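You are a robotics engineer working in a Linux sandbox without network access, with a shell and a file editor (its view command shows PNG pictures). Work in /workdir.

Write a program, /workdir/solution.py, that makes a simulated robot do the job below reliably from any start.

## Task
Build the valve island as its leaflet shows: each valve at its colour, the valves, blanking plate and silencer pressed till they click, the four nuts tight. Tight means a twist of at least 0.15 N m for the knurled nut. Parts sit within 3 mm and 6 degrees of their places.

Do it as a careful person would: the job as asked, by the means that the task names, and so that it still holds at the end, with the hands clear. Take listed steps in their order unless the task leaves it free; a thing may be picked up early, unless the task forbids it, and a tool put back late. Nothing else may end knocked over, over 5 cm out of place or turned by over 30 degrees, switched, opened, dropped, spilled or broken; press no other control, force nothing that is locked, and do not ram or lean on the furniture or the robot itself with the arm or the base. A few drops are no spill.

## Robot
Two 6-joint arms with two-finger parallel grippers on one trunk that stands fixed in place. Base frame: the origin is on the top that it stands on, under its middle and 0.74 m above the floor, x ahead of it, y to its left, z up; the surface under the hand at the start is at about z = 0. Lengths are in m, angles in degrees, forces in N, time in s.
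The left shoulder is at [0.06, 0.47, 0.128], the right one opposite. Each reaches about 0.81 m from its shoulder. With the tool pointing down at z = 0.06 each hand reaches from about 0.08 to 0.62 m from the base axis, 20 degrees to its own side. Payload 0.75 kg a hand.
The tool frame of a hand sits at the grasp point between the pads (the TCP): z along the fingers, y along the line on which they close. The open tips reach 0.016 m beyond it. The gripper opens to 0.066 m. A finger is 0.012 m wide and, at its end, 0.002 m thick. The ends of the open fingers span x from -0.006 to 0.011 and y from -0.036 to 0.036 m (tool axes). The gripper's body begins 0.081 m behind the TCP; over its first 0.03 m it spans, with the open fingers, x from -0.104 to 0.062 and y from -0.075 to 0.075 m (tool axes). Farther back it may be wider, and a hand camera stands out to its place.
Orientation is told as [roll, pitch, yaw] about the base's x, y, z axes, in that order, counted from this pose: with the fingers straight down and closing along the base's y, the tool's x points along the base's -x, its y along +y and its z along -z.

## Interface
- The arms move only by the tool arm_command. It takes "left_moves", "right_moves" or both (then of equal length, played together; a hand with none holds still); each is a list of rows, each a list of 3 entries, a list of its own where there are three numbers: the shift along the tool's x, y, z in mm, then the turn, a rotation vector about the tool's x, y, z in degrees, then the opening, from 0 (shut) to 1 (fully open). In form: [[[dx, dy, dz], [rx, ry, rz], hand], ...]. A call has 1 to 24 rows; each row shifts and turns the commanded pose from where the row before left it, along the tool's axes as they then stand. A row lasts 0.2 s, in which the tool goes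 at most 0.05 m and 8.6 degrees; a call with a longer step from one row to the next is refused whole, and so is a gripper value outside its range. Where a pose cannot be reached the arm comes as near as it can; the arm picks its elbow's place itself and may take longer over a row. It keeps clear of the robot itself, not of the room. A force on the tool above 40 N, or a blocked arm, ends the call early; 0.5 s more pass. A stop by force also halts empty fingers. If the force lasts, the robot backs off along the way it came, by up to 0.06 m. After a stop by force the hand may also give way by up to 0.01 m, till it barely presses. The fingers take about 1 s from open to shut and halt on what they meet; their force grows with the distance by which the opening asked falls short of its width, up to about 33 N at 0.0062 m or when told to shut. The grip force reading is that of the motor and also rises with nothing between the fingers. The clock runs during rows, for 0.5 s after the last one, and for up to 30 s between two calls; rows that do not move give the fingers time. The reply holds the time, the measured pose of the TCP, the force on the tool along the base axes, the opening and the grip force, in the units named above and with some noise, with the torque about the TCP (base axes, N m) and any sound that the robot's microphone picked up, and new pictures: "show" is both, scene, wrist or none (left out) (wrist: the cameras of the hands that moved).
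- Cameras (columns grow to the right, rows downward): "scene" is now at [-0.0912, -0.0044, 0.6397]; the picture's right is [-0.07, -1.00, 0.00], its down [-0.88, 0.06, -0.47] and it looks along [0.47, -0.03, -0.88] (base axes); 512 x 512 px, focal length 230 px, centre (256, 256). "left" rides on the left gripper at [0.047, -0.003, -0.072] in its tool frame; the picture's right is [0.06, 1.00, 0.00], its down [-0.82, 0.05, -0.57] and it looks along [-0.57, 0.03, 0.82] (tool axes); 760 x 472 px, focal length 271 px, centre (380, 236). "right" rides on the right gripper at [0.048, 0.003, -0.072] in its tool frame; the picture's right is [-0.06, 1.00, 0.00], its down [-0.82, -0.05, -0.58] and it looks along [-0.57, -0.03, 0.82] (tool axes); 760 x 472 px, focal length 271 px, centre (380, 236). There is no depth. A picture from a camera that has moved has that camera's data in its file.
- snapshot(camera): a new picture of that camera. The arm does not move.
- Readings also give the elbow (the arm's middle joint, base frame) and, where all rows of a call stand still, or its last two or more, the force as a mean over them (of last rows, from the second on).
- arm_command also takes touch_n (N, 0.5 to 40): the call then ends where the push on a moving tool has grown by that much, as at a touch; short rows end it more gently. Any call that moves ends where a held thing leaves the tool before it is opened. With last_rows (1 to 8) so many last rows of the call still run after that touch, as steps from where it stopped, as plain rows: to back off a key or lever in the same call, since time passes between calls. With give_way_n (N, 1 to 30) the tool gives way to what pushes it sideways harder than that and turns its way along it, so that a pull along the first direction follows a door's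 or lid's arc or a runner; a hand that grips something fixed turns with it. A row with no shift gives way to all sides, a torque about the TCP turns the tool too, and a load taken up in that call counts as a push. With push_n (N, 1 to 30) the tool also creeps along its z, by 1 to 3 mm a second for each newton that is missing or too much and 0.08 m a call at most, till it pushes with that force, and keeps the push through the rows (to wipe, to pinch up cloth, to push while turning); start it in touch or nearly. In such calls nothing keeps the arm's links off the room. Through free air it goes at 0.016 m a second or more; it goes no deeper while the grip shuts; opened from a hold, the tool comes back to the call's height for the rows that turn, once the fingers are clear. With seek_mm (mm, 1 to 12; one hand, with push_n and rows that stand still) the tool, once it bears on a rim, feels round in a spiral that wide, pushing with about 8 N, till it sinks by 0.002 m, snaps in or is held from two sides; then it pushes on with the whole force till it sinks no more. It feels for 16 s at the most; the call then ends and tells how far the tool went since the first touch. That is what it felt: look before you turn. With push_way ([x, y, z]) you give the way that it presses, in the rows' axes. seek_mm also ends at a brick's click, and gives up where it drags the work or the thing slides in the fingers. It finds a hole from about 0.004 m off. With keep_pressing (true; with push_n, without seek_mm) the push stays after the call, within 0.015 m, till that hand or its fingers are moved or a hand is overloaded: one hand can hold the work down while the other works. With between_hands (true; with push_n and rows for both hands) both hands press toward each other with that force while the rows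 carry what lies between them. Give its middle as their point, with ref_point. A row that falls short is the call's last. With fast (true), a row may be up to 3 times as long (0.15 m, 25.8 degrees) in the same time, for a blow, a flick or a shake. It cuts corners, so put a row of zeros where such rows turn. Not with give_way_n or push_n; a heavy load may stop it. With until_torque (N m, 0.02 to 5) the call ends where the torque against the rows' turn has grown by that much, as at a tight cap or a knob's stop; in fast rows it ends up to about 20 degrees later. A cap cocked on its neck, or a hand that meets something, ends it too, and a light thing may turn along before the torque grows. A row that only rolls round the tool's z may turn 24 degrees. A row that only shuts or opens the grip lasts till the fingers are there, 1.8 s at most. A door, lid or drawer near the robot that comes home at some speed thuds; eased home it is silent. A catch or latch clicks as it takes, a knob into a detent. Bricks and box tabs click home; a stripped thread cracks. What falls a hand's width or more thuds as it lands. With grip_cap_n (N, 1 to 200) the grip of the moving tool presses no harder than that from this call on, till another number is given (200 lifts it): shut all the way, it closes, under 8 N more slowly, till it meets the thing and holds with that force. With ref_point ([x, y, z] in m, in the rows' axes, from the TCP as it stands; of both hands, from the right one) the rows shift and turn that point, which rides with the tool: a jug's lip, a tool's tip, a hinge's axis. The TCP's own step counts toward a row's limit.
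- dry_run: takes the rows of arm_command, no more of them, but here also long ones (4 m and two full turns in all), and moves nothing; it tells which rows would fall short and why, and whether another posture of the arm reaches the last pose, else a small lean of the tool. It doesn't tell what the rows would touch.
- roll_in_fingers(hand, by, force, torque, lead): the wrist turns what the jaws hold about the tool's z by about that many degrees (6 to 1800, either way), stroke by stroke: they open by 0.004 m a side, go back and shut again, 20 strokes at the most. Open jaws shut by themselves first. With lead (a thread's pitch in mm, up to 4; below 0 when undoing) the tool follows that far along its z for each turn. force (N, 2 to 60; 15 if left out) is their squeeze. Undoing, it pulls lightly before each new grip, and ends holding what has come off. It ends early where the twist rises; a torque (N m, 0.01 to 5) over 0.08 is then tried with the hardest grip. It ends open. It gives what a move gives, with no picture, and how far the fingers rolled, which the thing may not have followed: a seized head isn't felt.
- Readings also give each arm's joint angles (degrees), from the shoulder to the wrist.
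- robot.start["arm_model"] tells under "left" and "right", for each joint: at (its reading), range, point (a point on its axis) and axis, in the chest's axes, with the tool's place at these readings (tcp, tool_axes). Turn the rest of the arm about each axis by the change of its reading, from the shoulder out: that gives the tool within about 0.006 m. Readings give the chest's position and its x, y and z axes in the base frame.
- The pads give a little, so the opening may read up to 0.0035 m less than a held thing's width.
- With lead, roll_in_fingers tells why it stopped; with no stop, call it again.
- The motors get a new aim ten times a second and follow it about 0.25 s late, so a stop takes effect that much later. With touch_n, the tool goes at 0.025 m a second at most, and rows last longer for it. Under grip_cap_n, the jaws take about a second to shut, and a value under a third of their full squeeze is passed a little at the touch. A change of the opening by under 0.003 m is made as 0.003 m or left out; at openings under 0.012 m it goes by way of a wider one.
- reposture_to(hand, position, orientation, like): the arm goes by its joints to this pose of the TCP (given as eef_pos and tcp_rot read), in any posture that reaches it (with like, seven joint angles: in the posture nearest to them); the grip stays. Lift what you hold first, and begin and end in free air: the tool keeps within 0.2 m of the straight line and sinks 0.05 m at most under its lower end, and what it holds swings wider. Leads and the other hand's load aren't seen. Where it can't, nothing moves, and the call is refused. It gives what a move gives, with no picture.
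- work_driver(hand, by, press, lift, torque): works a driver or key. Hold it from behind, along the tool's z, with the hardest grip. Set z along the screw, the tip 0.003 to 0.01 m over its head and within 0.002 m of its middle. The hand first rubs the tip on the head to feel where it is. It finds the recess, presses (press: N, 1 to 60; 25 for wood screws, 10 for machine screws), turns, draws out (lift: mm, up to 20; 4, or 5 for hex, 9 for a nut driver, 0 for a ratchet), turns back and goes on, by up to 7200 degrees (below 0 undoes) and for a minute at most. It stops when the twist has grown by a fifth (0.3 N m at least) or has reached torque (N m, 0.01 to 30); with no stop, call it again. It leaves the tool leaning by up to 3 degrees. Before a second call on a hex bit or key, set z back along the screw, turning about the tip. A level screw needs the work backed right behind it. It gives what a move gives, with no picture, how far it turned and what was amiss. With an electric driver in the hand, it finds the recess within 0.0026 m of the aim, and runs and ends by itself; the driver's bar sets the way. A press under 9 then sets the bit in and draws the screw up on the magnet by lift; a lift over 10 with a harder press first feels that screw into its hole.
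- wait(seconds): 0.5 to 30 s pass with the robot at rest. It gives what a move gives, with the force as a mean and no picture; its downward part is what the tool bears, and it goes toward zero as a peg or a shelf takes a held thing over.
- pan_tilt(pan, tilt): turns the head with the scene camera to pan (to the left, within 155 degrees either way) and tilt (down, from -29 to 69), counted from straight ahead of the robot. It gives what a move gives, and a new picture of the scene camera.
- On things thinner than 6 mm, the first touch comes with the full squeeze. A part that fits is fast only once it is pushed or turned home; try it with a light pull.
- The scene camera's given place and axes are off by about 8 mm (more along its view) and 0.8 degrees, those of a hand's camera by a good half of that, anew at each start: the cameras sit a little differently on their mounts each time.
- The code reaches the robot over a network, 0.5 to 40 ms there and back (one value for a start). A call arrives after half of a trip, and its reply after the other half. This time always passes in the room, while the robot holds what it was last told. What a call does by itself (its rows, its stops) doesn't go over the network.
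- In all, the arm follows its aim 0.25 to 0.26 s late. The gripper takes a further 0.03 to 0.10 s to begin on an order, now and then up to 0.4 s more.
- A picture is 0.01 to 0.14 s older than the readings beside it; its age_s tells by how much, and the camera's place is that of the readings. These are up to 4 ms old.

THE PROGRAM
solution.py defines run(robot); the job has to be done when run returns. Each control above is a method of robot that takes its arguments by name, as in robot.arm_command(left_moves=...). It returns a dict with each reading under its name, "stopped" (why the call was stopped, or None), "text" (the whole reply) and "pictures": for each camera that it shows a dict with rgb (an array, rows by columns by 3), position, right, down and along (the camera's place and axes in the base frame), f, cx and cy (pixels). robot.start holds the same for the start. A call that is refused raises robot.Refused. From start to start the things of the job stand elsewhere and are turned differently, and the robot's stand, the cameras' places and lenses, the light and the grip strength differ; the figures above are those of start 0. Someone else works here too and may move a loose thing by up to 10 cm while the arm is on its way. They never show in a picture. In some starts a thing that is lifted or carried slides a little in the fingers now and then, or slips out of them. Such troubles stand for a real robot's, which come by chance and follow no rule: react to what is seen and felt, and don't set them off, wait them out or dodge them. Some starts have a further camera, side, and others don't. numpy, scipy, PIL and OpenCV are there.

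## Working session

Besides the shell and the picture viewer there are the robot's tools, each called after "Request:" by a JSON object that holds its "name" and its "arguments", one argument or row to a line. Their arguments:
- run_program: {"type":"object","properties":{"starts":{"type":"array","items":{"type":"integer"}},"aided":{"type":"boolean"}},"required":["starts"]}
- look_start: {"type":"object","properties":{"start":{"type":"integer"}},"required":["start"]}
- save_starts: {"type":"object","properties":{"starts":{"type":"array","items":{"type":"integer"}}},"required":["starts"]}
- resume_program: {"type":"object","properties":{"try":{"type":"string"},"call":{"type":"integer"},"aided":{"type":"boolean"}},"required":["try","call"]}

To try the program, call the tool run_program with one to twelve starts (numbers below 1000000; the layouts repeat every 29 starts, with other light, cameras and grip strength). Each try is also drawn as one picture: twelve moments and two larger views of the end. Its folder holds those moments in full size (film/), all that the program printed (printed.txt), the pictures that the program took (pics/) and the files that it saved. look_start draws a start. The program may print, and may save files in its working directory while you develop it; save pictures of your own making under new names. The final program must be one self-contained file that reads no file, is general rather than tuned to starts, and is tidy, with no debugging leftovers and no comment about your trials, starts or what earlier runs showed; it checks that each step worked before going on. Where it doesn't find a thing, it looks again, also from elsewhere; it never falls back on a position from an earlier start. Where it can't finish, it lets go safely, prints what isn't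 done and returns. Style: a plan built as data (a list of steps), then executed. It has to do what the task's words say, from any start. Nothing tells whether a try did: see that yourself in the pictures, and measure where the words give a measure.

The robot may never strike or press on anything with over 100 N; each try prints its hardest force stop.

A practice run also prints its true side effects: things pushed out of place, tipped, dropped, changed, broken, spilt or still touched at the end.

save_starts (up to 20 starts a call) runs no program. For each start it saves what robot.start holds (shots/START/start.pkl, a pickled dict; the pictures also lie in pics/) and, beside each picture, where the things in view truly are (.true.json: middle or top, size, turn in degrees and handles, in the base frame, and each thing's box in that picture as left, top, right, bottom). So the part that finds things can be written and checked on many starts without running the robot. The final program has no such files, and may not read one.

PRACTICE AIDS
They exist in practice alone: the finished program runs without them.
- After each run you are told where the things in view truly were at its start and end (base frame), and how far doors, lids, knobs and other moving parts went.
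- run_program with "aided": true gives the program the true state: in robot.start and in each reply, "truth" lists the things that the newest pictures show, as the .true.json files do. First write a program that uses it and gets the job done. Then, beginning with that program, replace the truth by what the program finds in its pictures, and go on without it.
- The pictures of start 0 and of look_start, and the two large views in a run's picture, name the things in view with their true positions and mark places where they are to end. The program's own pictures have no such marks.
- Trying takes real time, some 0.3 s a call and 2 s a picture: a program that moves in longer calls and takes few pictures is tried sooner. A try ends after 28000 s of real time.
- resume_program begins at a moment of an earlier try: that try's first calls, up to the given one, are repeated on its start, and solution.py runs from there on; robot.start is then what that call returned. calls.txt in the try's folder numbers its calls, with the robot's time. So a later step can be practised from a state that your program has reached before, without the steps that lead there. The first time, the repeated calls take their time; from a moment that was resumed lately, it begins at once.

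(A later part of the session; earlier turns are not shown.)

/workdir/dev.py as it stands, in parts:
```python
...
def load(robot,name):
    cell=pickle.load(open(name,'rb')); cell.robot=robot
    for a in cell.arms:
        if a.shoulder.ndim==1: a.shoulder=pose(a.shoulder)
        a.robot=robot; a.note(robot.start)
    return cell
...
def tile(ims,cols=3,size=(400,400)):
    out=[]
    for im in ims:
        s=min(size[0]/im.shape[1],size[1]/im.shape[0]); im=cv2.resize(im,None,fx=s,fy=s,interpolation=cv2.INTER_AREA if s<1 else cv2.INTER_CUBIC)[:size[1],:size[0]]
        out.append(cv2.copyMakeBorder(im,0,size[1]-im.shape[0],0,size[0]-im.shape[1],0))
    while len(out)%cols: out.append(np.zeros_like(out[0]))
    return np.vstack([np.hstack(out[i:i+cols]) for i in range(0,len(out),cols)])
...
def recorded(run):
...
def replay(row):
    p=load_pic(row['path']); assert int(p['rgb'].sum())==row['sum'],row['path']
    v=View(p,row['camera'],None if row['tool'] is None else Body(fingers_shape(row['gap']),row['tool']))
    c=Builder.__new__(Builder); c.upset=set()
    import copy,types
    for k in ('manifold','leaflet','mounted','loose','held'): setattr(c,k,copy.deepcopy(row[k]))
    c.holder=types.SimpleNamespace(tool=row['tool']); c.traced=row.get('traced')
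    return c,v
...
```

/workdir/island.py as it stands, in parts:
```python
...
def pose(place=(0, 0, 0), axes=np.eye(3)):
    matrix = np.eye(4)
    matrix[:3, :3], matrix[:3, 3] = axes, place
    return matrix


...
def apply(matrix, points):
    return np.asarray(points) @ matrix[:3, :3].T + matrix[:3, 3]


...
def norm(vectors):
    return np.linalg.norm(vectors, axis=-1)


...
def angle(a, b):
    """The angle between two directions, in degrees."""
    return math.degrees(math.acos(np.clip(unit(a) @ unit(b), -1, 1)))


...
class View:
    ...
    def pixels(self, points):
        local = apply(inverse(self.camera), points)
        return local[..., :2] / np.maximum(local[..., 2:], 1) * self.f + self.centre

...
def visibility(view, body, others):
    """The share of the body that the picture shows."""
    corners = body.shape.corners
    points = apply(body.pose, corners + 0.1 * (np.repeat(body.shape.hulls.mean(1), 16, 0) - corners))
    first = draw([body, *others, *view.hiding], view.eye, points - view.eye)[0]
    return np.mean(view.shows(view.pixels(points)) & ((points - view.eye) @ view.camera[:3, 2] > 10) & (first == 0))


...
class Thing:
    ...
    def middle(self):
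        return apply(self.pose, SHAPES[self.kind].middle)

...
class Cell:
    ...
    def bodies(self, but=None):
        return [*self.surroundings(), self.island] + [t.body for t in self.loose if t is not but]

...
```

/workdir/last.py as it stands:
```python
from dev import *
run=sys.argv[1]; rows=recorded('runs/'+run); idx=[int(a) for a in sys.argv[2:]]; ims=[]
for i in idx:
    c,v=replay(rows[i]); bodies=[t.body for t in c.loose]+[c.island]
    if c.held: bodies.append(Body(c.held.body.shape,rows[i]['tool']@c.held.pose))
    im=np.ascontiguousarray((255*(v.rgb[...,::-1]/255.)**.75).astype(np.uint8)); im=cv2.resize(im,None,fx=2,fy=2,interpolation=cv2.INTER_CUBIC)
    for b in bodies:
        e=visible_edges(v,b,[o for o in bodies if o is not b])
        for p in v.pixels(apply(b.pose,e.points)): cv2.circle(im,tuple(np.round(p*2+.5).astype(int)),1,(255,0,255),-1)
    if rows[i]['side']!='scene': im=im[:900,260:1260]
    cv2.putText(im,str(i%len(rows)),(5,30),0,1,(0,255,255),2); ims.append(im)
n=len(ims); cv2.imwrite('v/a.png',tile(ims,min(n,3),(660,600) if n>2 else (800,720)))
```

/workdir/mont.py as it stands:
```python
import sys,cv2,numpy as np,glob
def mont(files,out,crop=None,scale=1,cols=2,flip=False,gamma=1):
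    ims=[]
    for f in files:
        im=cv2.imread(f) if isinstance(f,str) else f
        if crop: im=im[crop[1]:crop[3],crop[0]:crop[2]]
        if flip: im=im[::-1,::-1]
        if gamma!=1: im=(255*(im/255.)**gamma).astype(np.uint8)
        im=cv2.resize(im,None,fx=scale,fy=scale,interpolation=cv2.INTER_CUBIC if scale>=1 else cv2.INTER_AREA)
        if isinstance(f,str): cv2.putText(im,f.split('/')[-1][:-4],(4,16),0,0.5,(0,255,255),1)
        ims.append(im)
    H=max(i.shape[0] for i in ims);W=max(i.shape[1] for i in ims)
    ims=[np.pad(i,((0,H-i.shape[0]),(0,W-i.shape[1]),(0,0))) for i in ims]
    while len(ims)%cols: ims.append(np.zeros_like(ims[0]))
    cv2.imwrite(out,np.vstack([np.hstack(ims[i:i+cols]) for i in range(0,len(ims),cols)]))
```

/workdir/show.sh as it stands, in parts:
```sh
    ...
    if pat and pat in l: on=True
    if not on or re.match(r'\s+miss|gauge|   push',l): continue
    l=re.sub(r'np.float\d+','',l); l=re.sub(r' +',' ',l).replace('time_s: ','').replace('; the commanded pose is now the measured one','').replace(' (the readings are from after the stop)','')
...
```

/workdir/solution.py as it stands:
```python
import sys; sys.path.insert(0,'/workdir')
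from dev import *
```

Request:
{"name": "run_program", "arguments": {
  "starts": [3,6,8,21]
}}

```text
start 3: the program ran to its end; ended at 1740 s after 1199 calls; force stops 0; side effects: none; picture: runs/044_start3/film.png
truly, at the start (base frame, m): valve manifold middle [0.238, -0.103, 0.025], turned -169.0 degrees; solenoid coil middle [0.306, -0.471, 0.014], turned 19.0 degrees; solenoid coil middle [0.385, -0.499, 0.014], turned 50.0 degrees; solenoid coil middle [0.191, -0.34, 0.014], turned -165.0 degrees; solenoid coil middle [0.447, -0.267, 0.014], turned -80.0 degrees; red valve middle [0.31, 0.271, 0.015], turned -123.0 degrees; knurled nut middle [0.418, 0.041, 0.007], turned 151.0 degrees; green valve middle [0.271, 0.08, 0.015], turned -32.0 degrees; knurled nut middle [0.266, 0.161, 0.007], turned 119.0 degrees; yellow valve middle [0.185, 0.362, 0.015], turned 13.0 degrees; knurled nut middle [0.478, 0.146, 0.007], turned 3.0 degrees; blue valve middle [0.188, 0.183, 0.015], turned 13.0 degrees; knurled nut middle [0.439, 0.206, 0.007], turned -71.0 degrees; silencer middle [0.287, -0.262, 0.009], turned -54.0 degrees; blanking plate middle [0.319, -0.336, 0.01], turned -93.0 degrees; valve island leaflet middle [0.6, -0.148, 0.133], turned -86.0 degrees
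truly, at the end (base frame, m): valve manifold middle [0.237, -0.103, 0.025], turned -169.0 degrees; solenoid coil middle [0.298, -0.115, 0.08], turned -170.0 degrees; solenoid coil middle [0.251, -0.124, 0.08], turned -169.0 degrees; solenoid coil middle [0.204, -0.133, 0.08], turned -169.0 degrees; solenoid coil middle [0.345, -0.105, 0.08], turned -169.0 degrees; red valve middle [0.342, -0.086, 0.07], turned -169.0 degrees; knurled nut middle [0.344, -0.099, 0.101], turned 29.0 degrees; green valve middle [0.294, -0.095, 0.07], turned -169.0 degrees; knurled nut middle [0.297, -0.109, 0.101], turned -64.0 degrees; yellow valve middle [0.247, -0.104, 0.07], turned -169.0 degrees; knurled nut middle [0.25, -0.118, 0.101], turned 61.0 degrees; blue valve middle [0.2, -0.113, 0.07], turned -169.0 degrees; knurled nut middle [0.203, -0.127, 0.101], turned -157.0 degrees; silencer middle [0.106, -0.14, 0.063], turned -56.0 degrees; blanking plate middle [0.153, -0.122, 0.044], turned -169.0 degrees; silencer holder middle [0.38, -0.405, 0.009], turned -90.0 degrees
green nut: the part doesn't get any nearer

start 6: the program crashed; ended at 870 s after 415 calls; force stops 0; side effects: none; picture: runs/044_start6/film.png
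truly, at the start (base frame, m): valve manifold middle [0.374, 0.029, 0.025], turned -96.0 degrees; solenoid coil middle [0.211, -0.034, 0.014], turned -95.0 degrees; solenoid coil middle [0.131, -0.158, 0.014], turned -66.0 degrees; solenoid coil middle [0.158, -0.3, 0.014], turned 180.0 degrees; solenoid coil middle [0.464, -0.312, 0.014], turned -156.0 degrees; red valve middle [0.289, 0.348, 0.036], turned -90.0 degrees; knurled nut middle [0.514, 0.213, 0.007], turned -92.0 degrees; green valve middle [0.197, 0.083, 0.015], turned -78.0 degrees; knurled nut middle [0.233, 0.291, 0.007], turned -4.0 degrees; yellow valve middle [0.242, 0.438, 0.015], turned 2.0 degrees; knurled nut middle [0.452, 0.413, 0.007], turned -75.0 degrees; blue valve middle [0.137, 0.294, 0.015], turned -65.0 degrees; knurled nut middle [0.421, 0.517, 0.007], turned 134.0 degrees; silencer middle [0.23, -0.334, 0.009], turned -84.0 degrees; blanking plate middle [0.209, -0.199, 0.01], turned -132.0 degrees; silencer holder middle [0.38, -0.305, 0.009], turned -90.0 degrees
truly, at the end (base frame, m): valve manifold middle [0.374, 0.029, 0.025], turned -96.0 degrees; solenoid coil middle [0.211, -0.034, 0.014], turned -95.0 degrees; solenoid coil middle [0.131, -0.158, 0.014], turned -66.0 degrees; solenoid coil middle [0.158, -0.3, 0.014], turned 180.0 degrees; solenoid coil middle [0.464, -0.312, 0.014], turned -156.0 degrees; red valve middle [0.388, 0.133, 0.07], turned -96.0 degrees; knurled nut middle [0.514, 0.213, 0.007], turned -92.0 degrees; green valve middle [0.383, 0.086, 0.07], turned -95.0 degrees; knurled nut middle [0.233, 0.291, 0.007], turned -4.0 degrees; yellow valve middle [0.378, 0.038, 0.07], turned -96.0 degrees; knurled nut middle [0.452, 0.413, 0.007], turned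 -75.0 degrees; blue valve middle [0.374, -0.01, 0.07], turned -96.0 degrees; knurled nut middle [0.421, 0.517, 0.007], turned 134.0 degrees; silencer middle [0.23, -0.334, 0.009], turned -84.0 degrees; blanking plate middle [0.209, -0.199, 0.01], turned -132.0 degrees; silencer holder middle [0.38, -0.305, 0.009], turned -90.0 degrees
green valve: the left arm was stopped in row 8 (left hand): the held thing left the tool; the commanded pose is now the measured one
silencer: the right arm didn't get where it was sent
silencer: the right arm didn't get where it was sent
silencer: the right arm didn't get where it was sent
silencer: the right arm didn't get where it was sent
too many troubles

start 8: the program ran to its end; ended at 1913 s after 1230 calls; force stops 0; side effects: none; picture: runs/044_start8/film.png
truly, at the start (base frame, m): valve manifold middle [0.33, -0.133, 0.025], turned -63.0 degrees; solenoid coil middle [0.252, -0.442, 0.014], turned -119.0 degrees; solenoid coil middle [0.182, -0.272, 0.014], turned -178.0 degrees; solenoid coil middle [0.251, -0.357, 0.014], turned 179.0 degrees; solenoid coil middle [0.184, -0.547, 0.014], turned -29.0 degrees; red valve middle [0.164, 0.258, 0.015], turned -155.0 degrees; knurled nut middle [0.411, 0.143, 0.007], turned 60.0 degrees; green valve middle [0.167, 0.138, 0.015], turned -16.0 degrees; knurled nut middle [0.384, 0.214, 0.007], turned -101.0 degrees; yellow valve middle [0.275, 0.341, 0.015], turned 148.0 degrees; knurled nut middle [0.52, 0.267, 0.007], turned -123.0 degrees; blue valve middle [0.295, 0.228, 0.015], turned 175.0 degrees; knurled nut middle [0.45, 0.281, 0.007], turned -103.0 degrees; silencer middle [0.41, -0.473, 0.009], turned -65.0 degrees; blanking plate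 middle [0.514, -0.366, 0.01], turned 8.0 degrees; valve island leaflet middle [0.604, -0.048, 0.133], turned -95.0 degrees
truly, at the end (base frame, m): valve manifold middle [0.33, -0.133, 0.025], turned -63.0 degrees; solenoid coil middle [0.346, -0.115, 0.08], turned -64.0 degrees; solenoid coil middle [0.303, -0.028, 0.08], turned -63.0 degrees; solenoid coil middle [0.325, -0.071, 0.08], turned -63.0 degrees; solenoid coil middle [0.367, -0.157, 0.08], turned -63.0 degrees; red valve middle [0.285, -0.037, 0.07], turned -63.0 degrees; knurled nut middle [0.319, -0.074, 0.101], turned -94.0 degrees; green valve middle [0.307, -0.08, 0.07], turned -63.0 degrees; knurled nut middle [0.298, -0.031, 0.101], turned -147.0 degrees; yellow valve middle [0.328, -0.123, 0.07], turned -63.0 degrees; knurled nut middle [0.362, -0.16, 0.101], turned 174.0 degrees; blue valve middle [0.35, -0.166, 0.07], turned -63.0 degrees; knurled nut middle [0.341, -0.117, 0.101], turned 156.0 degrees; silencer middle [0.401, -0.25, 0.063], turned 87.0 degrees; blanking plate middle [0.372, -0.209, 0.044], turned -64.0 degrees; silencer holder middle [0.38, -0.405, 0.009], turned -90.0 degrees
blue nut: the nut is no longer where it was

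start 21: the program crashed; ended at 38 s after 33 calls; force stops 0; side effects: none; picture: runs/044_start21/film.png
truly, at the start (base frame, m): valve manifold middle [0.384, -0.055, 0.025], turned -73.0 degrees; solenoid coil middle [0.269, -0.374, 0.014], turned -129.0 degrees; solenoid coil middle [0.232, -0.191, 0.014], turned 6.0 degrees; solenoid coil middle [0.279, -0.271, 0.014], turned -102.0 degrees; solenoid coil middle [0.212, -0.483, 0.014], turned -26.0 degrees; red valve middle [0.238, 0.223, 0.036], turned -86.0 degrees; knurled nut middle [0.385, 0.195, 0.007], turned -13.0 degrees; green valve middle [0.201, 0.001, 0.015], turned -100.0 degrees; knurled nut middle [0.276, 0.295, 0.007], turned -84.0 degrees; yellow valve middle [0.273, 0.423, 0.015], turned -50.0 degrees; knurled nut middle [0.327, 0.236, 0.007], turned 40.0 degrees; blue valve middle [0.143, 0.3, 0.015], turned -144.0 degrees; knurled nut middle [0.31, 0.346, 0.007], turned -120.0 degrees; silencer middle [0.343, -0.452, 0.009], turned 117.0 degrees; blanking plate middle [0.363, -0.28, 0.01], turned 127.0 degrees; valve island leaflet middle [0.621, -0.111, 0.133], turned -92.0 degrees
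truly, at the end (base frame, m): valve manifold middle [0.384, -0.055, 0.025], turned -73.0 degrees; solenoid coil middle [0.269, -0.374, 0.014], turned -129.0 degrees; solenoid coil middle [0.232, -0.191, 0.014], turned 6.0 degrees; solenoid coil middle [0.279, -0.271, 0.014], turned -102.0 degrees; solenoid coil middle [0.212, -0.483, 0.014], turned -26.0 degrees; red valve middle [0.238, 0.223, 0.036], turned -86.0 degrees; knurled nut middle [0.385, 0.195, 0.007], turned -13.0 degrees; green valve middle [0.201, 0.001, 0.015], turned -100.0 degrees; knurled nut middle [0.276, 0.295, 0.007], turned -84.0 degrees; yellow valve middle [0.273, 0.423, 0.015], turned -50.0 degrees; knurled nut middle [0.327, 0.236, 0.007], turned 40.0 degrees; blue valve middle [0.143, 0.3, 0.015], turned -144.0 degrees; knurled nut middle [0.31, 0.346, 0.007], turned -120.0 degrees; silencer middle [0.343, -0.452, 0.009], turned 117.0 degrees; blanking plate middle [0.363, -0.28, 0.01], turned 127.0 degrees; silencer holder middle [0.38, -0.355, 0.009], turned -90.0 degrees
getting ready: the left camera saw too little of the manifold
getting ready: the left camera saw too little of the manifold
getting ready: the left camera saw too little of the manifold
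getting ready: the left camera saw too little of the manifold
getting ready: the left camera saw too little of the manifold
too many troubles
```

```bash
cd /workdir; grep -hE "entry|down |pressed|present|STEP|heard" runs/044_start{3,6,8}/out.txt | sed 's/time_s.*heard/heard/' | cut -c1-110 | grep -v "heard" | awk '{$1=$1};1' | sed 's/\[ /[/' | head -220 | paste -sd'|' | sed 's/|STEP/\nSTEP/g' | cut -c1-700
```

```text
STEP red valve|entry [0.35 -0.12 13.63 -0.1 -0.1 0.27]|down red valve [-0.15 -0.75 1.63 -0.19 0. 0.51]|pressed 20 [6.1 8.5 27.5] 1 [342.2 -82.57 67.51]
STEP green valve|entry [0.14 -0.58 10.67 0.04 0.03 -0.07]|down green valve [0.16 0.52 1.35 0.34 0.02 -0.1 ]|pressed 20 [-5.2 9.5 19.2] 1 [294.36 -90.81 65.82]
STEP yellow valve|entry [-0.25 -0.35 13.86 -0.21 -0. 0.12]|down yellow valve [0.25 1.18 1.33 0.29 -0.02 -0.12]|pressed 20 [6.2 -18.4 30.7] 1 [ 247.3 -100.39 66.04]
STEP blue valve|entry [-0.24 0.11 14.18 0.16 -0.18 0.02]|down blue valve [0.07 0.37 1.06 0.57 -0.09 0.01]|pressed 20 [-0.9 4.2 22.6] 1 [200.41 -109.66 65.54]
STEP silencer|entry [0.5 -0.06 17.94 -0. -0.14 0.02]|down silencer [-0.48 -2.23 1.03 -0.37 -0.12 0.06]|pressed 20 [-2.4 1.5 24.2] 1 [111.87 -146.33 76.52]
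STEP blanking plate|entry [0.05 0.12 14.59 -0.05 -0.03 0.35]|down blanking plate [-0.31 -0.76 0.3 -0.55 0.09 0.39]|pressed 20 [-2.4 -3.7 25. ] 0 [153.8 -121.65 55.71]|pressed 30 [1.6 4.5 32.8] 1 [ 154. -121.75 54.6 ]
STEP red coil|entry [0.41 0.36 44.07 0.09 -0.26 0.05]|down coil [-0.02 0.05 -0.44 0.19 0.01 0.09]|present 0.96
STEP green coil|entry [-0.1 -0.31 44.28 -0.07 -0.05 -0.31]|down coil [0.27 -0.55 -1.05 -0.17 0.03 0.03]|present 0.96
STEP yellow coil|entry [-0.15 -0.23 43.9 -0.03 -0.02 0.05]|down coil [-0.02 -1.14 -0.26 0.05 -0.07 0.47]|present 0.96
STEP blue coil|entry [-0.1 0.4 44.25 0.19 -0.06 0.06]|down coil [0.02 -0.85 -0.4 -0.02 0.02 0.5 ]|present 0.95
STEP red nut|entry [-0.16 -0.25 15.33 0.16 0.11 -0.31]|down nut [-0.13 -0.35 7.82 -0.23 0.24 -0.25]
STEP green nut|entry [0.06 0.21 16.27 -0. 0.1 0.08]|down nut [-0.26 -0.04 7.38 -0.09 0.31 0.22]
STEP yellow nut|entry [-0.69 -0.09 17.91 -0.3 -0.2 -0.03]|down nut [-0.06 0.98 10.51 -0.6 -0.29 -0.14]|entry [0.08 -0.57 15.45 0.11 0.17 -0.04]|down nut [0.31 -0.9 6.74 -0.09 0.17 -0.07]
STEP blue nut|entry [-0.13 0.18 15.95 -0.01 0.2 0.07]|down nut [-0.18 -0. 7.52 0.68 -0.09 0.13]
STEP red valve|entry [-0.31 -0.05 14.48 0.1 0.06 0.07]|down red valve [-0.12 -0.26 -0.12 0.18 0.12 0.05]|pressed 20 [-5.6 4.5 20.2] 1 [387.91 133.23 66.55]
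STEP green valve|entry [-0.15 -0.03 13.16 -0.1 0.25 0.03]|down green valve [0.93 0.07 1.65 0.17 0.13 -0.19]|pressed 20 [3.9 -3.8 24.9] 1 [380.72 85.96 65.58]
STEP yellow valve|entry [-0.01 -0.21 14.44 -0.03 0.09 -0.05]|down yellow valve [0.42 0.89 0.97 0.34 -0.13 -0.12]|pressed 20 [-3.3 4.6 23.7] 0 [374.05 38.55 66.37]|pressed 30 [3.9 -7. 36. ] 1 [374.13 38.54 65.05]
STEP blue valve|entry [-0.11 -0.24 14.03 0.04 0.21 0.19]|down blue valve [0.72 1.62 1.3 0.52 0.01 -0.07]|pressed 20 [-0.5 2.5 25.2] 1 [370.88 -9.8 67.09]
STEP silencer
STEP red valve|entry [0.21 0.11 15.19 0. -0.11 0.06]|down red valve [0.21 -0.47 0.41 0.01 0.07 -0.28]|pressed 20 [1.4 -2.3 27.6] 1 [284.47 -37.88 65.92]
STEP green valve|entry [0.06 -0. 13.78 0.27 -0.1 0.33]|down green valve [-0.41 -0.63 5.99 0.26 0.02 0.08]|entry [0.97 1.33 13.63 -0.17 -0.02 -0.15]|down green valve [0.32 -0.04 -0.29 -0.38 -0.2 -0.05]|pressed 20 [-2.3 -6.8 22.4] 1 [303.96 -81.38 63.11]
STEP yellow valve|entry [0.37 -0.42 14.6 0.01 0.11 -0.09]|down yellow valve [-0.13 1. 1.05 0.2 -0.14 -0.01]|pressed 20 [5.1 4.5 28.9] 1 [ 325.82 -124.13 63.02]
STEP blue valve|entry [-0.03 -0.01 14.01 0.16 -0.14 -0.08]|down blue valve [0.18 0.43 -0.03 0.34 -0.09 -0.22]|pressed 20 [3.5 1.2 25.2] 1 [ 348.57 -166.57 65.36]
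STEP silencer|entry [-0.03 0.58 18.65 0.5 -0.05 -0.13]|down silencer [0.08 -0.17 2.02 0.47 -0.31 -0.12]|pressed 20 [1.2 -1.4 26.6] 0 [ 402.55 -242.4 81.2 ]|pressed 25 [5.4 2. 34.4] 1 [ 405.27 -247.91 106.71]
STEP blanking plate|entry [0.27 -0.04 14.07 -0.01 -0.07 -0.07]|down blanking plate [-0.57 -0.38 0.2 0.09 -0.04 0.08]|pressed 20 [1. 0.3 25.7] 0 [ 372.68 -207.61 56.03]
STEP red coil|entry [0.16 0.05 44.34 0.01 -0.17 0.08]|down coil [-0.69 -0.89 -0.06 -0.2 -0.17 0.33]|present 0.93
STEP green coil|entry [0.23 0.38 43.42 0.17 -0.08 0.02]|down coil [-0.49 -0.45 -0.45 0.05 0.04 0.06]|present 0.94
STEP yellow coil|entry [-0.15 -0.15 43.73 -0.04 -0.01 -0.01]|down coil [-0.55 -1.13 -0.95 -0.45 -0.1 0.03]|present 0.92
STEP blue coil|entry [-0.51 0.5 43.7 0.04 -0.12 -0.16]|down coil [-0.07 -0.05 -0.3 0.33 -0.07 -0. ]|present 0.95
STEP red nut|entry [0.53 -0.07 18.54 -0.12 -0.05 -0.15]|down nut [0.25 -0.13 8.01 0.14 -0.57 -0.25]
STEP green nut|entry [-0.77 -0.05 18.03 -0.13 0.01 0.05]|down nut [0.28 0.85 8.01 0.8 0.32 0.23]
STEP yellow nut|entry [0.14 0.16 15.92 0. -0.05 -0.01]|down nut [-0.01 0.19 8.95 0.29 0.07 0.03]
STEP blue nut|entry [0.19 -0.33 15.55 -0.06 -0.08 -0.06]|down nut [-0.39 -0.22 7.66 0.13 -0.07 0.17]
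```

```bash
cd /workdir && sed -i 's/miss|gauge|   push/miss|\\s+sank|\\s+lowered|gauge|   push/' show.sh && sh show.sh 044_start3 "STEP green nut" 50; sh show.sh 044_start6 "STEP silencer" 40;  grep -E "gauge|miss|TROU" runs/044_start21/out.txt | head -20
```

```text
#124 STEP green nut
#125 identify [265 163 0] nut [264 163 7] [1 6.2] 1.0
#140 TROUBLE green nut the part doesn't get any nearer
#142 identify [264 162 0] nut [265 163 7] [1 6.9] 0.87
move nut [265 163 7] left 1.6 23 lean 0 [245 75 0]
#144 near 0.89 [-0.1 -0.3 0.1 0 0 0]
#145 gripped 0.83 77 [0 -0.1 0.3 -0.1 0 0]
#146 held 0.93 94 [0 -0.1 -0.1 -0.1 0 0]
move nut [244 74 7] right 0.0 23 lean 0 None
#148 near 0.74 [0.1 0.2 0.1 0 0 0]
#149 gripped 0.84 82 [-1.2 0.2 0.5 -0.2 0 0]
#150 held 0.95 92 [0 -0.1 -0.1 -0.1 0 0] island 0.62 346 [-0.8 0 0.5 0 0 0] rel [1.3 -0.8 29.7 0.2 0.1 -0.1]
#151 held 0.96 93 [0 -0.1 -0.1 -0.1 0 0] island 0.58 310 [-1 -0.2 0.3 0 0.1 0] rel [0.5 -0.5 19 0 -0.1 0.1]
 entry [0.1 0.2 16.3 0 0.1 0.1]
 down nut [-0.3 0 7.4 -0.1 0.3 0.2]
#152 island 0.61 374 [-0.1 0.1 0.1 0 0 0.1]
#153 nut 1.0 66 [0.3 -0.3 -0.8] [-1.5 0.3 21.3]
 strokes 0.86/0.07
#154 nut 0.98 65 [-0.1 -0.1 -0.9] [-0.1 -1.8 19.7]
 strokes 1.72/0.08
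#155 nut 0.98 65 [0.2 0 -1.2] [-0.6 -1.4 19.4]
 strokes 2.58/0.06
#156 nut 0.94 62 [-0.4 -0.1 -0.9] [-0.8 -1.8 18.9]
 strokes 3.43/0.04
#157 nut 0.89 59 [0.4 0.4 -1.4] [-0.8 -1.1 20]
 strokes 4.29/0.04
#158 nut 0.87 58 [-0.2 -0.3 -0.7] [0 -1.2 19.4]
 strokes 5.15/0.01
#159 nut 0.85 56 [-0.1 -0.3 -1.2] [-1.2 -0.4 19.3]
 strokes 5.5/0.05 5.54/0.04 5.58/0.01 5.62/-0.01 5.65/0.03 5.69/0.0 5.73/0.01 5.77/-0.01 5.81/0.06 5.85/0.03 5.89/0.04 5.93/0.07 5.97/0.06 6.0/0.18
#160 nut 0.72 47 [-1.5 -0.1 0.6] [0.2 -0.4 18.4]
 strokes 6.04/0.23 6.05/0.28 6.07/0.45
#161 nut 0.77 41 [-1 0.4 1.9] [0.7 -0.7 16.4]
 strokes 6.1/0.2 6.12/0.24 6.14/0.11 6.18/-0.02
#162 nut 0.88 51 [2.5 0.2 -3.4] [-10 -8 23.1]
 strokes 6.21/0.14 6.23/0.29 6.24/0.43
#163 nut 0.83 44 [-2.2 -0.1 2.5] [2.4 -0.4 15.9]
MARK green_nut 1312.0
STEP yellow nut
#164 identify [473 148 0] nut [477 150 7] [1 7.2] 0.96
 identify [432 208 0] nut [437 209 7] [1 6.7] 0.97
move nut [477 150 7] left 3.6 23 lean 15 None
#165 identify [568 78 0] silencer [587 59 9] [0 8] 0.22
 identify [526 62 0] holder [537 45 9] [0 7.3] 0.17
#166 near 0.95 [0.1 -0.8 -0.2 0 0 0]
#167 gripped 0.98 94 [-0.1 -0.2 -0.1 0.1 0 0]
#168 held 0.94 94 [0.1 -0.2 -0.2 0.1 0 0] island 0.58 364 [-0.6 0.4 0.2 0 0.1 0.1] rel [0.4 -0.4 27.8 0.2 -0.3 -0.1]
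#169 held 0.92 92 [0 0 0 0 0 0] island 0.57 326 [-0.7 0.4 0.3 0 0.1 0] rel [0.3 0 16.6 0.4 0 0]
 entry [-0.7 -0.1 17.9 -0.3 -0.2 0]
 down nut [-0.1 1 10.5 -0.6 -0.3 -0.1]
#79 STEP silencer
move silencer [196 189 9] left 13.2 18 lean 30 None
#80 identify [196 189 0] yellow valve [167 145 15] [0 0.1] 0.05
 identify [316 104 0] yellow valve [332 144 36] [0 0.1] 0.09
#81 identify [226 -331 0] silencer [227 -332 9] [1 7.5] 0.63
move silencer [227 -332 9] right 18.1 18 lean 45 None
#82 identify [153 -297 0] coil [155 -302 14] [1 8] 0.81
 identify [242 -432 0] silencer [204 -448 9] [0 0] 0.0
 short [2.9 -15.5 15.4] [230.9 -366.5 32.4]
TROUBLE silencer the right arm didn't get where it was sent
#84 identify [226 -331 0] silencer [226 -333 9] [0 7] 0.38
 identify [153 -297 0] coil [154 -299 14] [1 7.4] 0.91
 identify [230 -344 0] silencer [229 -332 9] [0 6.9] 0.44
#86 identify [226 -331 0] silencer [229 -332 9] [1 7] 0.51
move silencer [229 -332 9] right 19.7 18 lean 30 None
#87 identify [318 -402 0] silencer [274 -368 9] [0 0] 0.0
#88 near 0.85 [0.4 -0.1 -0.8 0 0 0]
refused it found no way there; nothing moved
refused it found no way there; nothing moved
refused it found no way there; nothing moved
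refused it found no way there; nothing moved
 short [0.9 0.1 7] [228.6 -346.7 18.6]
TROUBLE silencer the right arm didn't get where it was sent
#90 identify [226 -331 0] silencer [227 -332 9] [1 7.4] 0.58
 identify [153 -297 0] coil [154 -299 14] [1 7.9] 0.84
move silencer [227 -332 9] right 24.1 18 lean 45 None
#91 identify [240 -432 0] silencer [204 -448 9] [0 0] 0.0
 short [2.1 -15.9 15.2] [231.1 -366.6 32.6]
TROUBLE silencer the right arm didn't get where it was sent
#93 identify [226 -331 0] silencer [229 -333 9] [1 7.1] 0.53
move silencer [229 -333 9] right 25.8 18 lean 30 None
#94 identify [316 -406 0] silencer [272 -368 9] [0 0] 0.0
#95 near 0.83 [0.2 -0.1 -0.7 0 0 0]
refused it found no way there; nothing moved
refused it found no way there; nothing moved
refused it found no way there; nothing moved
refused it found no way there; nothing moved
 short [1.2 -0.3 6.5] [228.7 -346.6 18.5]
TROUBLE silencer the right arm didn't get where it was sent
TROUBLE getting ready the left camera saw too little of the manifold
TROUBLE getting ready the left camera saw too little of the manifold
TROUBLE getting ready the left camera saw too little of the manifold
TROUBLE getting ready the left camera saw too little of the manifold
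TROUBLE getting ready the left camera saw too little of the manifold
```

```bash
cd /workdir && ls runs | tail -12; grep -l dry_run runs/*/solution.py t*.py; cat t53.py | head -40
```

```text
039_start4
039_start5
039_start6
039_start7
040_start7
041_start6
042_start6
043_start6
044_start21
044_start3
044_start6
044_start8
runs/040_start7/solution.py
from dev import *
import re
for run in sorted(glob.glob('runs/03[6-9]*')):
    if not os.path.exists(run+'/views.pkl'): continue
    rows=recorded(run); L=open(run+'/out.txt').read().split('\n'); step=None; view=None; seq=[]
    for l in L:
        if l.startswith('STEP'): step=l[5:]
        if l.startswith('move'): mv=l; seq=[]
        if l.startswith('#view'): view=int(l.split()[1])
        if l.startswith('   rel'): rel=np.array(re.findall(r'-?[\d.]+',l),float); rv=view
        if l.startswith(('   lowered','   felt')) and step and ('valve' in step or 'coil' in step):
            v=np.array(re.findall(r'-?[\d.]+',l),float); r=rows[rv]
            w=int(re.search(r' (\d+) lean',mv).group(1))
            if w not in(28,30): continue
            eye=apply(inverse(r['manifold']@pose(STEP[step].seat)),r['camera'][:3,3])
            if v[2]<3.5 or not seq: print(run[5:],step,r['side'],'eye',eye.round(),'rel',rel[:3].round(1),'IN ' if v[2]<3.5 else 'out',v[:3].round(1))
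            seq.append(v)
```

```bash
cd /workdir && python - <<'E'
from dev import *
rows=recorded('runs/044_start3'); ims=[]
for i in (153,157,159,160,161,163):
    c,v=replay(rows[i]); t=rows[i]['tool']; p=v.pixels(apply(t,[0,0,12])).astype(int)
    im=(255*(v.rgb[p[1]-70:p[1]+70,p[0]-70:p[0]+70,::-1]/255.)**.75).astype(np.uint8); ims.append(cv2.resize(im,None,fx=3,fy=3,interpolation=cv2.INTER_CUBIC))
cv2.imwrite('v/b.png',tile(ims,3,(420,420)))
E
python last.py 044_start3 125 126 127
```

```text
(no output)
```

View /workdir/v/b.png

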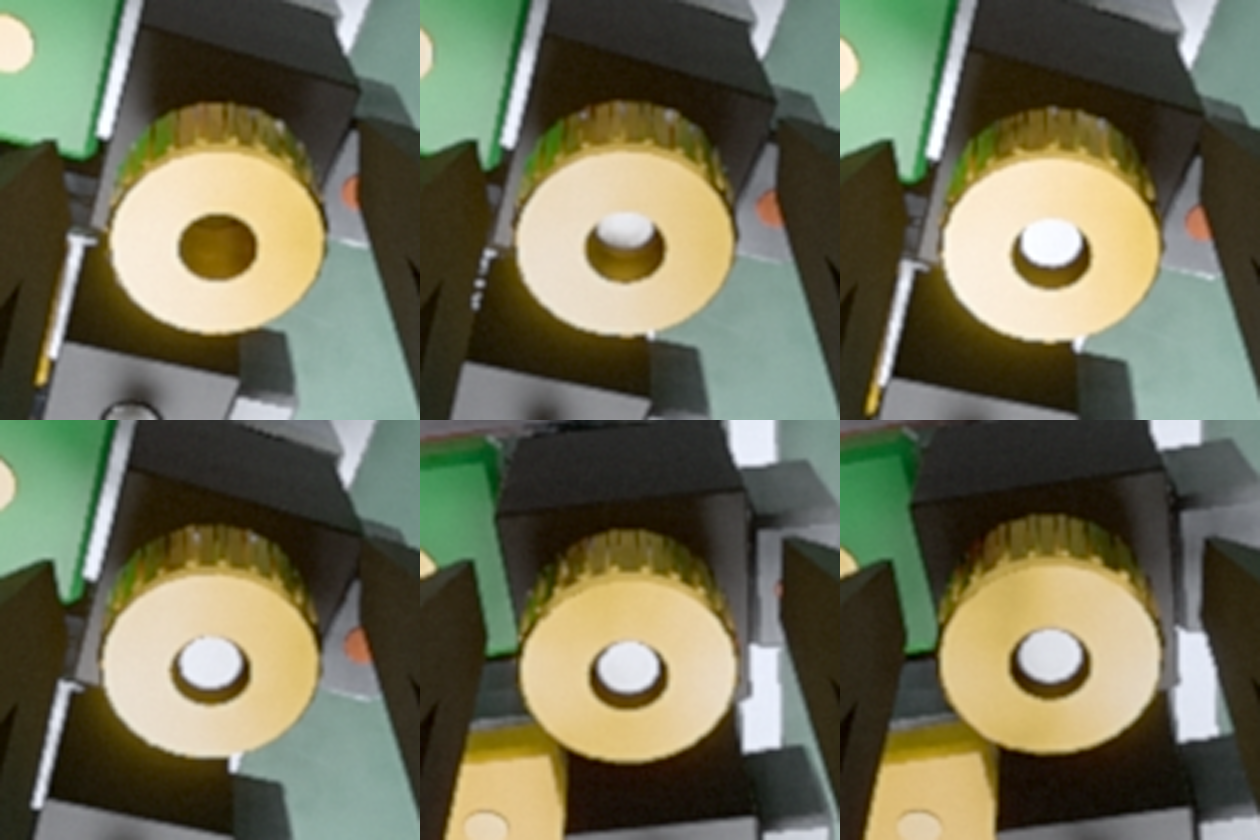

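View /workdir/v/a.png

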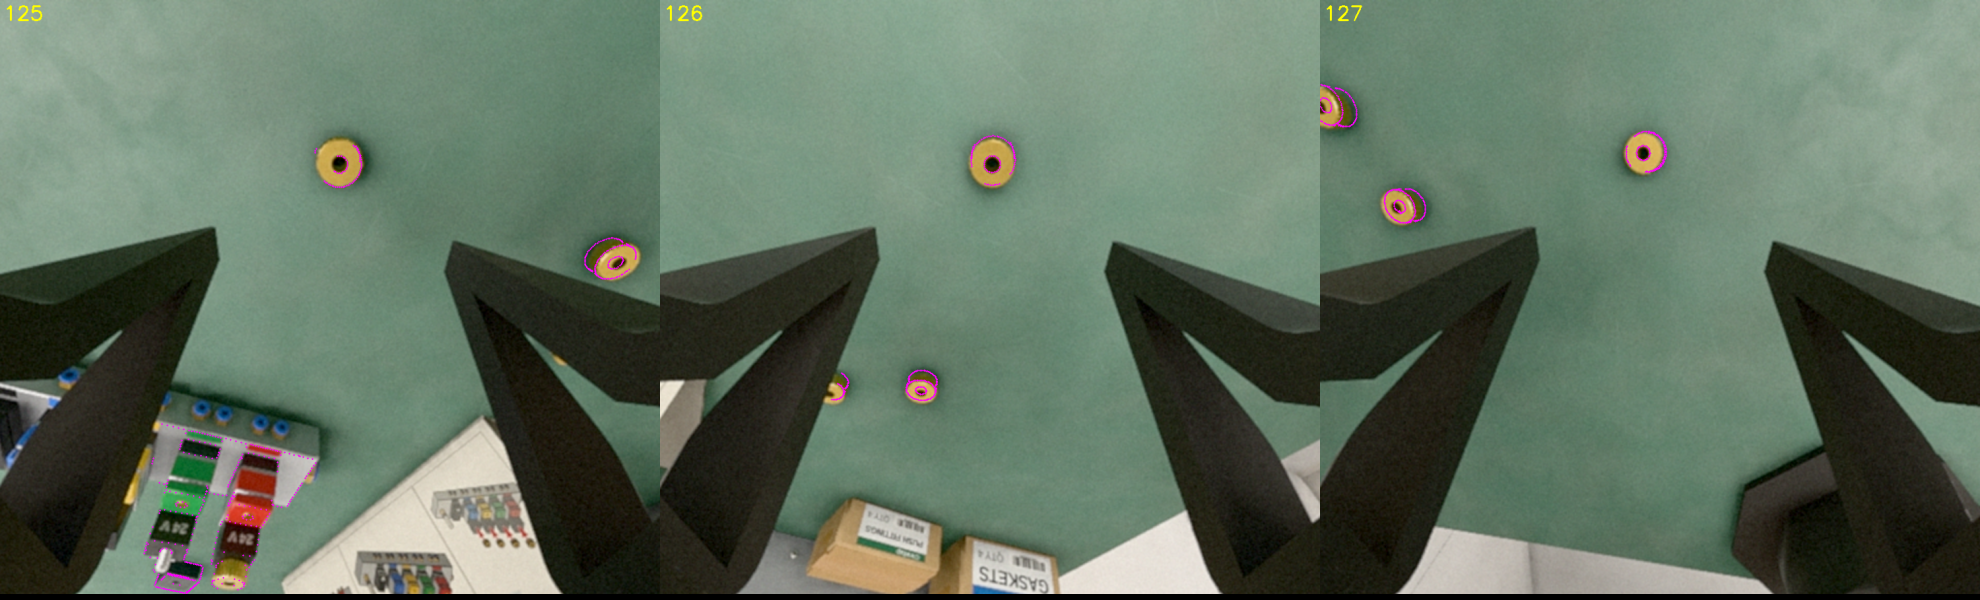

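```bash
cd /workdir && python - <<'E'
from dev import *
rows=recorded('runs/044_start3')
for i in (124,125,126,127,128):
    print(i,rows[i]['side'],[(t.kind,t.middle.round(),round(t.quality,2),t.pose[2,:3].round(1)) for t in rows[i]['loose']])
c,v=replay(rows[126]); t=[t for t in c.loose if abs(t.middle[0]-264)<5][0]
print(visibility(v,t.body,c.bodies(but=t)))
E
cat runs/040_start7/solution.py; head -c 1500 runs/040_start7/out.txt; ls runs/040_start7
```

```text
124 right [('holder', array([ 385., -402.,    9.]), 0.0, array([0., 0., 1.])), ('nut', array([473., 148.,   7.]), 0.0, array([0., 0., 1.])), ('nut', array([434., 208.,   7.]), 0.0, array([0., 0., 1.])), ('nut', array([263., 162.,   7.]), 0.0, array([0., 0., 1.])), ('nut', array([265., 163.,   7.]), np.float64(0.94), array([ 0., -0.,  1.]))]
125 left [('holder', array([ 385., -402.,    9.]), 0.0, array([0., 0., 1.])), ('nut', array([473., 148.,   7.]), 0.0, array([0., 0., 1.])), ('nut', array([434., 208.,   7.]), 0.0, array([0., 0., 1.])), ('nut', array([263., 162.,   7.]), 0.0, array([0., 0., 1.])), ('nut', array([265., 163.,   7.]), np.float64(0.94), array([ 0., -0.,  1.]))]
126 left [('holder', array([ 385., -402.,    9.]), 0.0, array([0., 0., 1.])), ('nut', array([473., 148.,   7.]), 0.0, array([0., 0., 1.])), ('nut', array([434., 208.,   7.]), 0.0, array([0., 0., 1.])), ('nut', array([263., 162.,   7.]), 0.0, array([0., 0., 1.])), ('nut', array([264., 163.,   7.]), np.float64(1.0), array([-0., -0., -1.]))]
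127 left [('holder', array([ 385., -402.,    9.]), 0.0, array([0., 0., 1.])), ('nut', array([473., 148.,   7.]), 0.0, array([0., 0., 1.])), ('nut', array([434., 208.,   7.]), 0.0, array([0., 0., 1.])), ('nut', array([263., 162.,   7.]), 0.0, array([0., 0., 1.])), ('nut', array([264., 163.,   7.]), np.float64(1.0), array([-0., -0., -1.]))]
128 left [('holder', array([ 385., -402.,    9.]), 0.0, array([0., 0., 1.])), ('nut', array([473., 148.,   7.]), 0.0, array([0., 0., 1.])), ('nut', array([434., 208.,   7.]), 0.0, array([0., 0., 1.])), ('nut', array([263., 162.,   7.]), 0.0, array([0., 0., 1.])), ('nut', array([264., 163.,   7.]), np.float64(1.0), array([-0., -0., -1.]))]
0.625
import sys; sys.path.insert(0,'/workdir')
from dev import *
def run(robot):
    c=Builder(robot); arm=c.arms[1]
    for a in c.arms: c.park(a)
    rng=np.random.default_rng(0); rows=[]; n=0
    here=forward(arm.shoulder,arm.aim)
    while len(rows)<900:
        a=rng.uniform(-60,150); r=rng.uniform(110,270)
        p=np.array([60+r*math.cos(math.radians(a)),-470+r*math.sin(math.radians(a)),rng.uniform(15,110)])
        tool=pose(p,tool_axes(rng.uniform(0,360),rng.uniform(0,50),rng.uniform(0,360)))
        q=arm.reach(tool)
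        if q is None or slack(q)<3: continue
        cl=clearance(arm_balls(arm,q,50),[Body(FIXTURES,np.eye(4))],table=500)
        if cl<-5: continue
        over=arm.raised(q,120)
        rs=[]; last=here
        for t in (forward(arm.shoulder,over),tool):
            s=as_six(inverse(last)@t); rs.append([s[:3].tolist(),np.degrees(s[3:]).tolist(),1]); last=t
        try: t=robot.dry_run(right_moves=rs)['text']
        except robot.Refused as e: t='REFUSED '+str(e)
        rows.append((q,tool,cl,t))
        if len(rows)<8: print(round(cl),t[:400].replace('\n',' | '))
    pickle.dump(rows,open('dry.pkl','wb'))
calls.txt
dry.pkl
film
film.png
pics
printed.txt
solution.pyhead: cannot open 'runs/040_start7/out.txt' for reading: No such file or directory
```

```bash
cd /workdir && python - <<'E'
from dev import *
rows=recorded('runs/039_start1'); ims=[]
for i in (161,162,163,167,168,169,174,175,176,180,184,199,233,234,235):
    c,v=replay(rows[i]); nuts=[t for t in c.loose if t.kind=='nut']
    if c.held: m=apply(rows[i]['tool']@c.held.pose,[0,0,7])
    else:
        nx=rows[i+1]; nuts=[t for t in nx['loose'] if t.kind=='nut'] or nuts
        if not nuts: continue
        m=min(nuts,key=lambda t:norm(t.middle-v.eye)).middle
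    p=v.pixels(m).astype(int); r=int(20*v.f/norm(m-v.eye))
    im=(255*(v.rgb[max(p[1]-r,0):p[1]+r,max(p[0]-r,0):p[0]+r,::-1]/255.)**.75).astype(np.uint8)
    if im.size==0: continue
    im=cv2.resize(im,(280,280),interpolation=cv2.INTER_CUBIC); cv2.putText(im,'%d d%d a%d'%(i,norm(m-v.eye),angle(v.eye-m,Z)),(2,14),0,.5,(0,255,255),1); ims.append(im)
cv2.imwrite('v/b.png',tile(ims,5,(280,280)))
E
cat > t56.py <<'E'
from dev import *
D=pickle.load(open('runs/040_start7/dry.pkl','rb'))
import collections
print(collections.Counter(''.join(ch for ch in t[:200] if not ch.isdigit()) for q,tool,cl,t in D).most_common(6))
E
python t56.py
```

```text
[('every row is in reach', 720), ('right hand would fall short: row ,  (row : joint  at its end ( is at the shoulder); short by . m and . degrees; another posture of the arm reaches the last pose)', 107), ("right hand would fall short: row  (row : the arm would meet the robot's body; short by . m and . degrees; no clear posture reaches the last pose from here; it does with the tool turned by [-", 21), ("right hand would fall short: row  (row : the arm would meet the robot's body; short by . m and . degrees; no clear posture reaches the last pose from here; it does with the tool turned by [-.", 18), ("right hand would fall short: row  (row : the arm would meet the robot's body; short by . m and . degrees; no clear posture reaches the last pose from here)", 16), ("right hand would fall short: row  (row : the arm would meet the robot's body; short by . m and . degrees; no clear posture reaches the last pose from here; it does with the tool turned by [.", 9)]
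```

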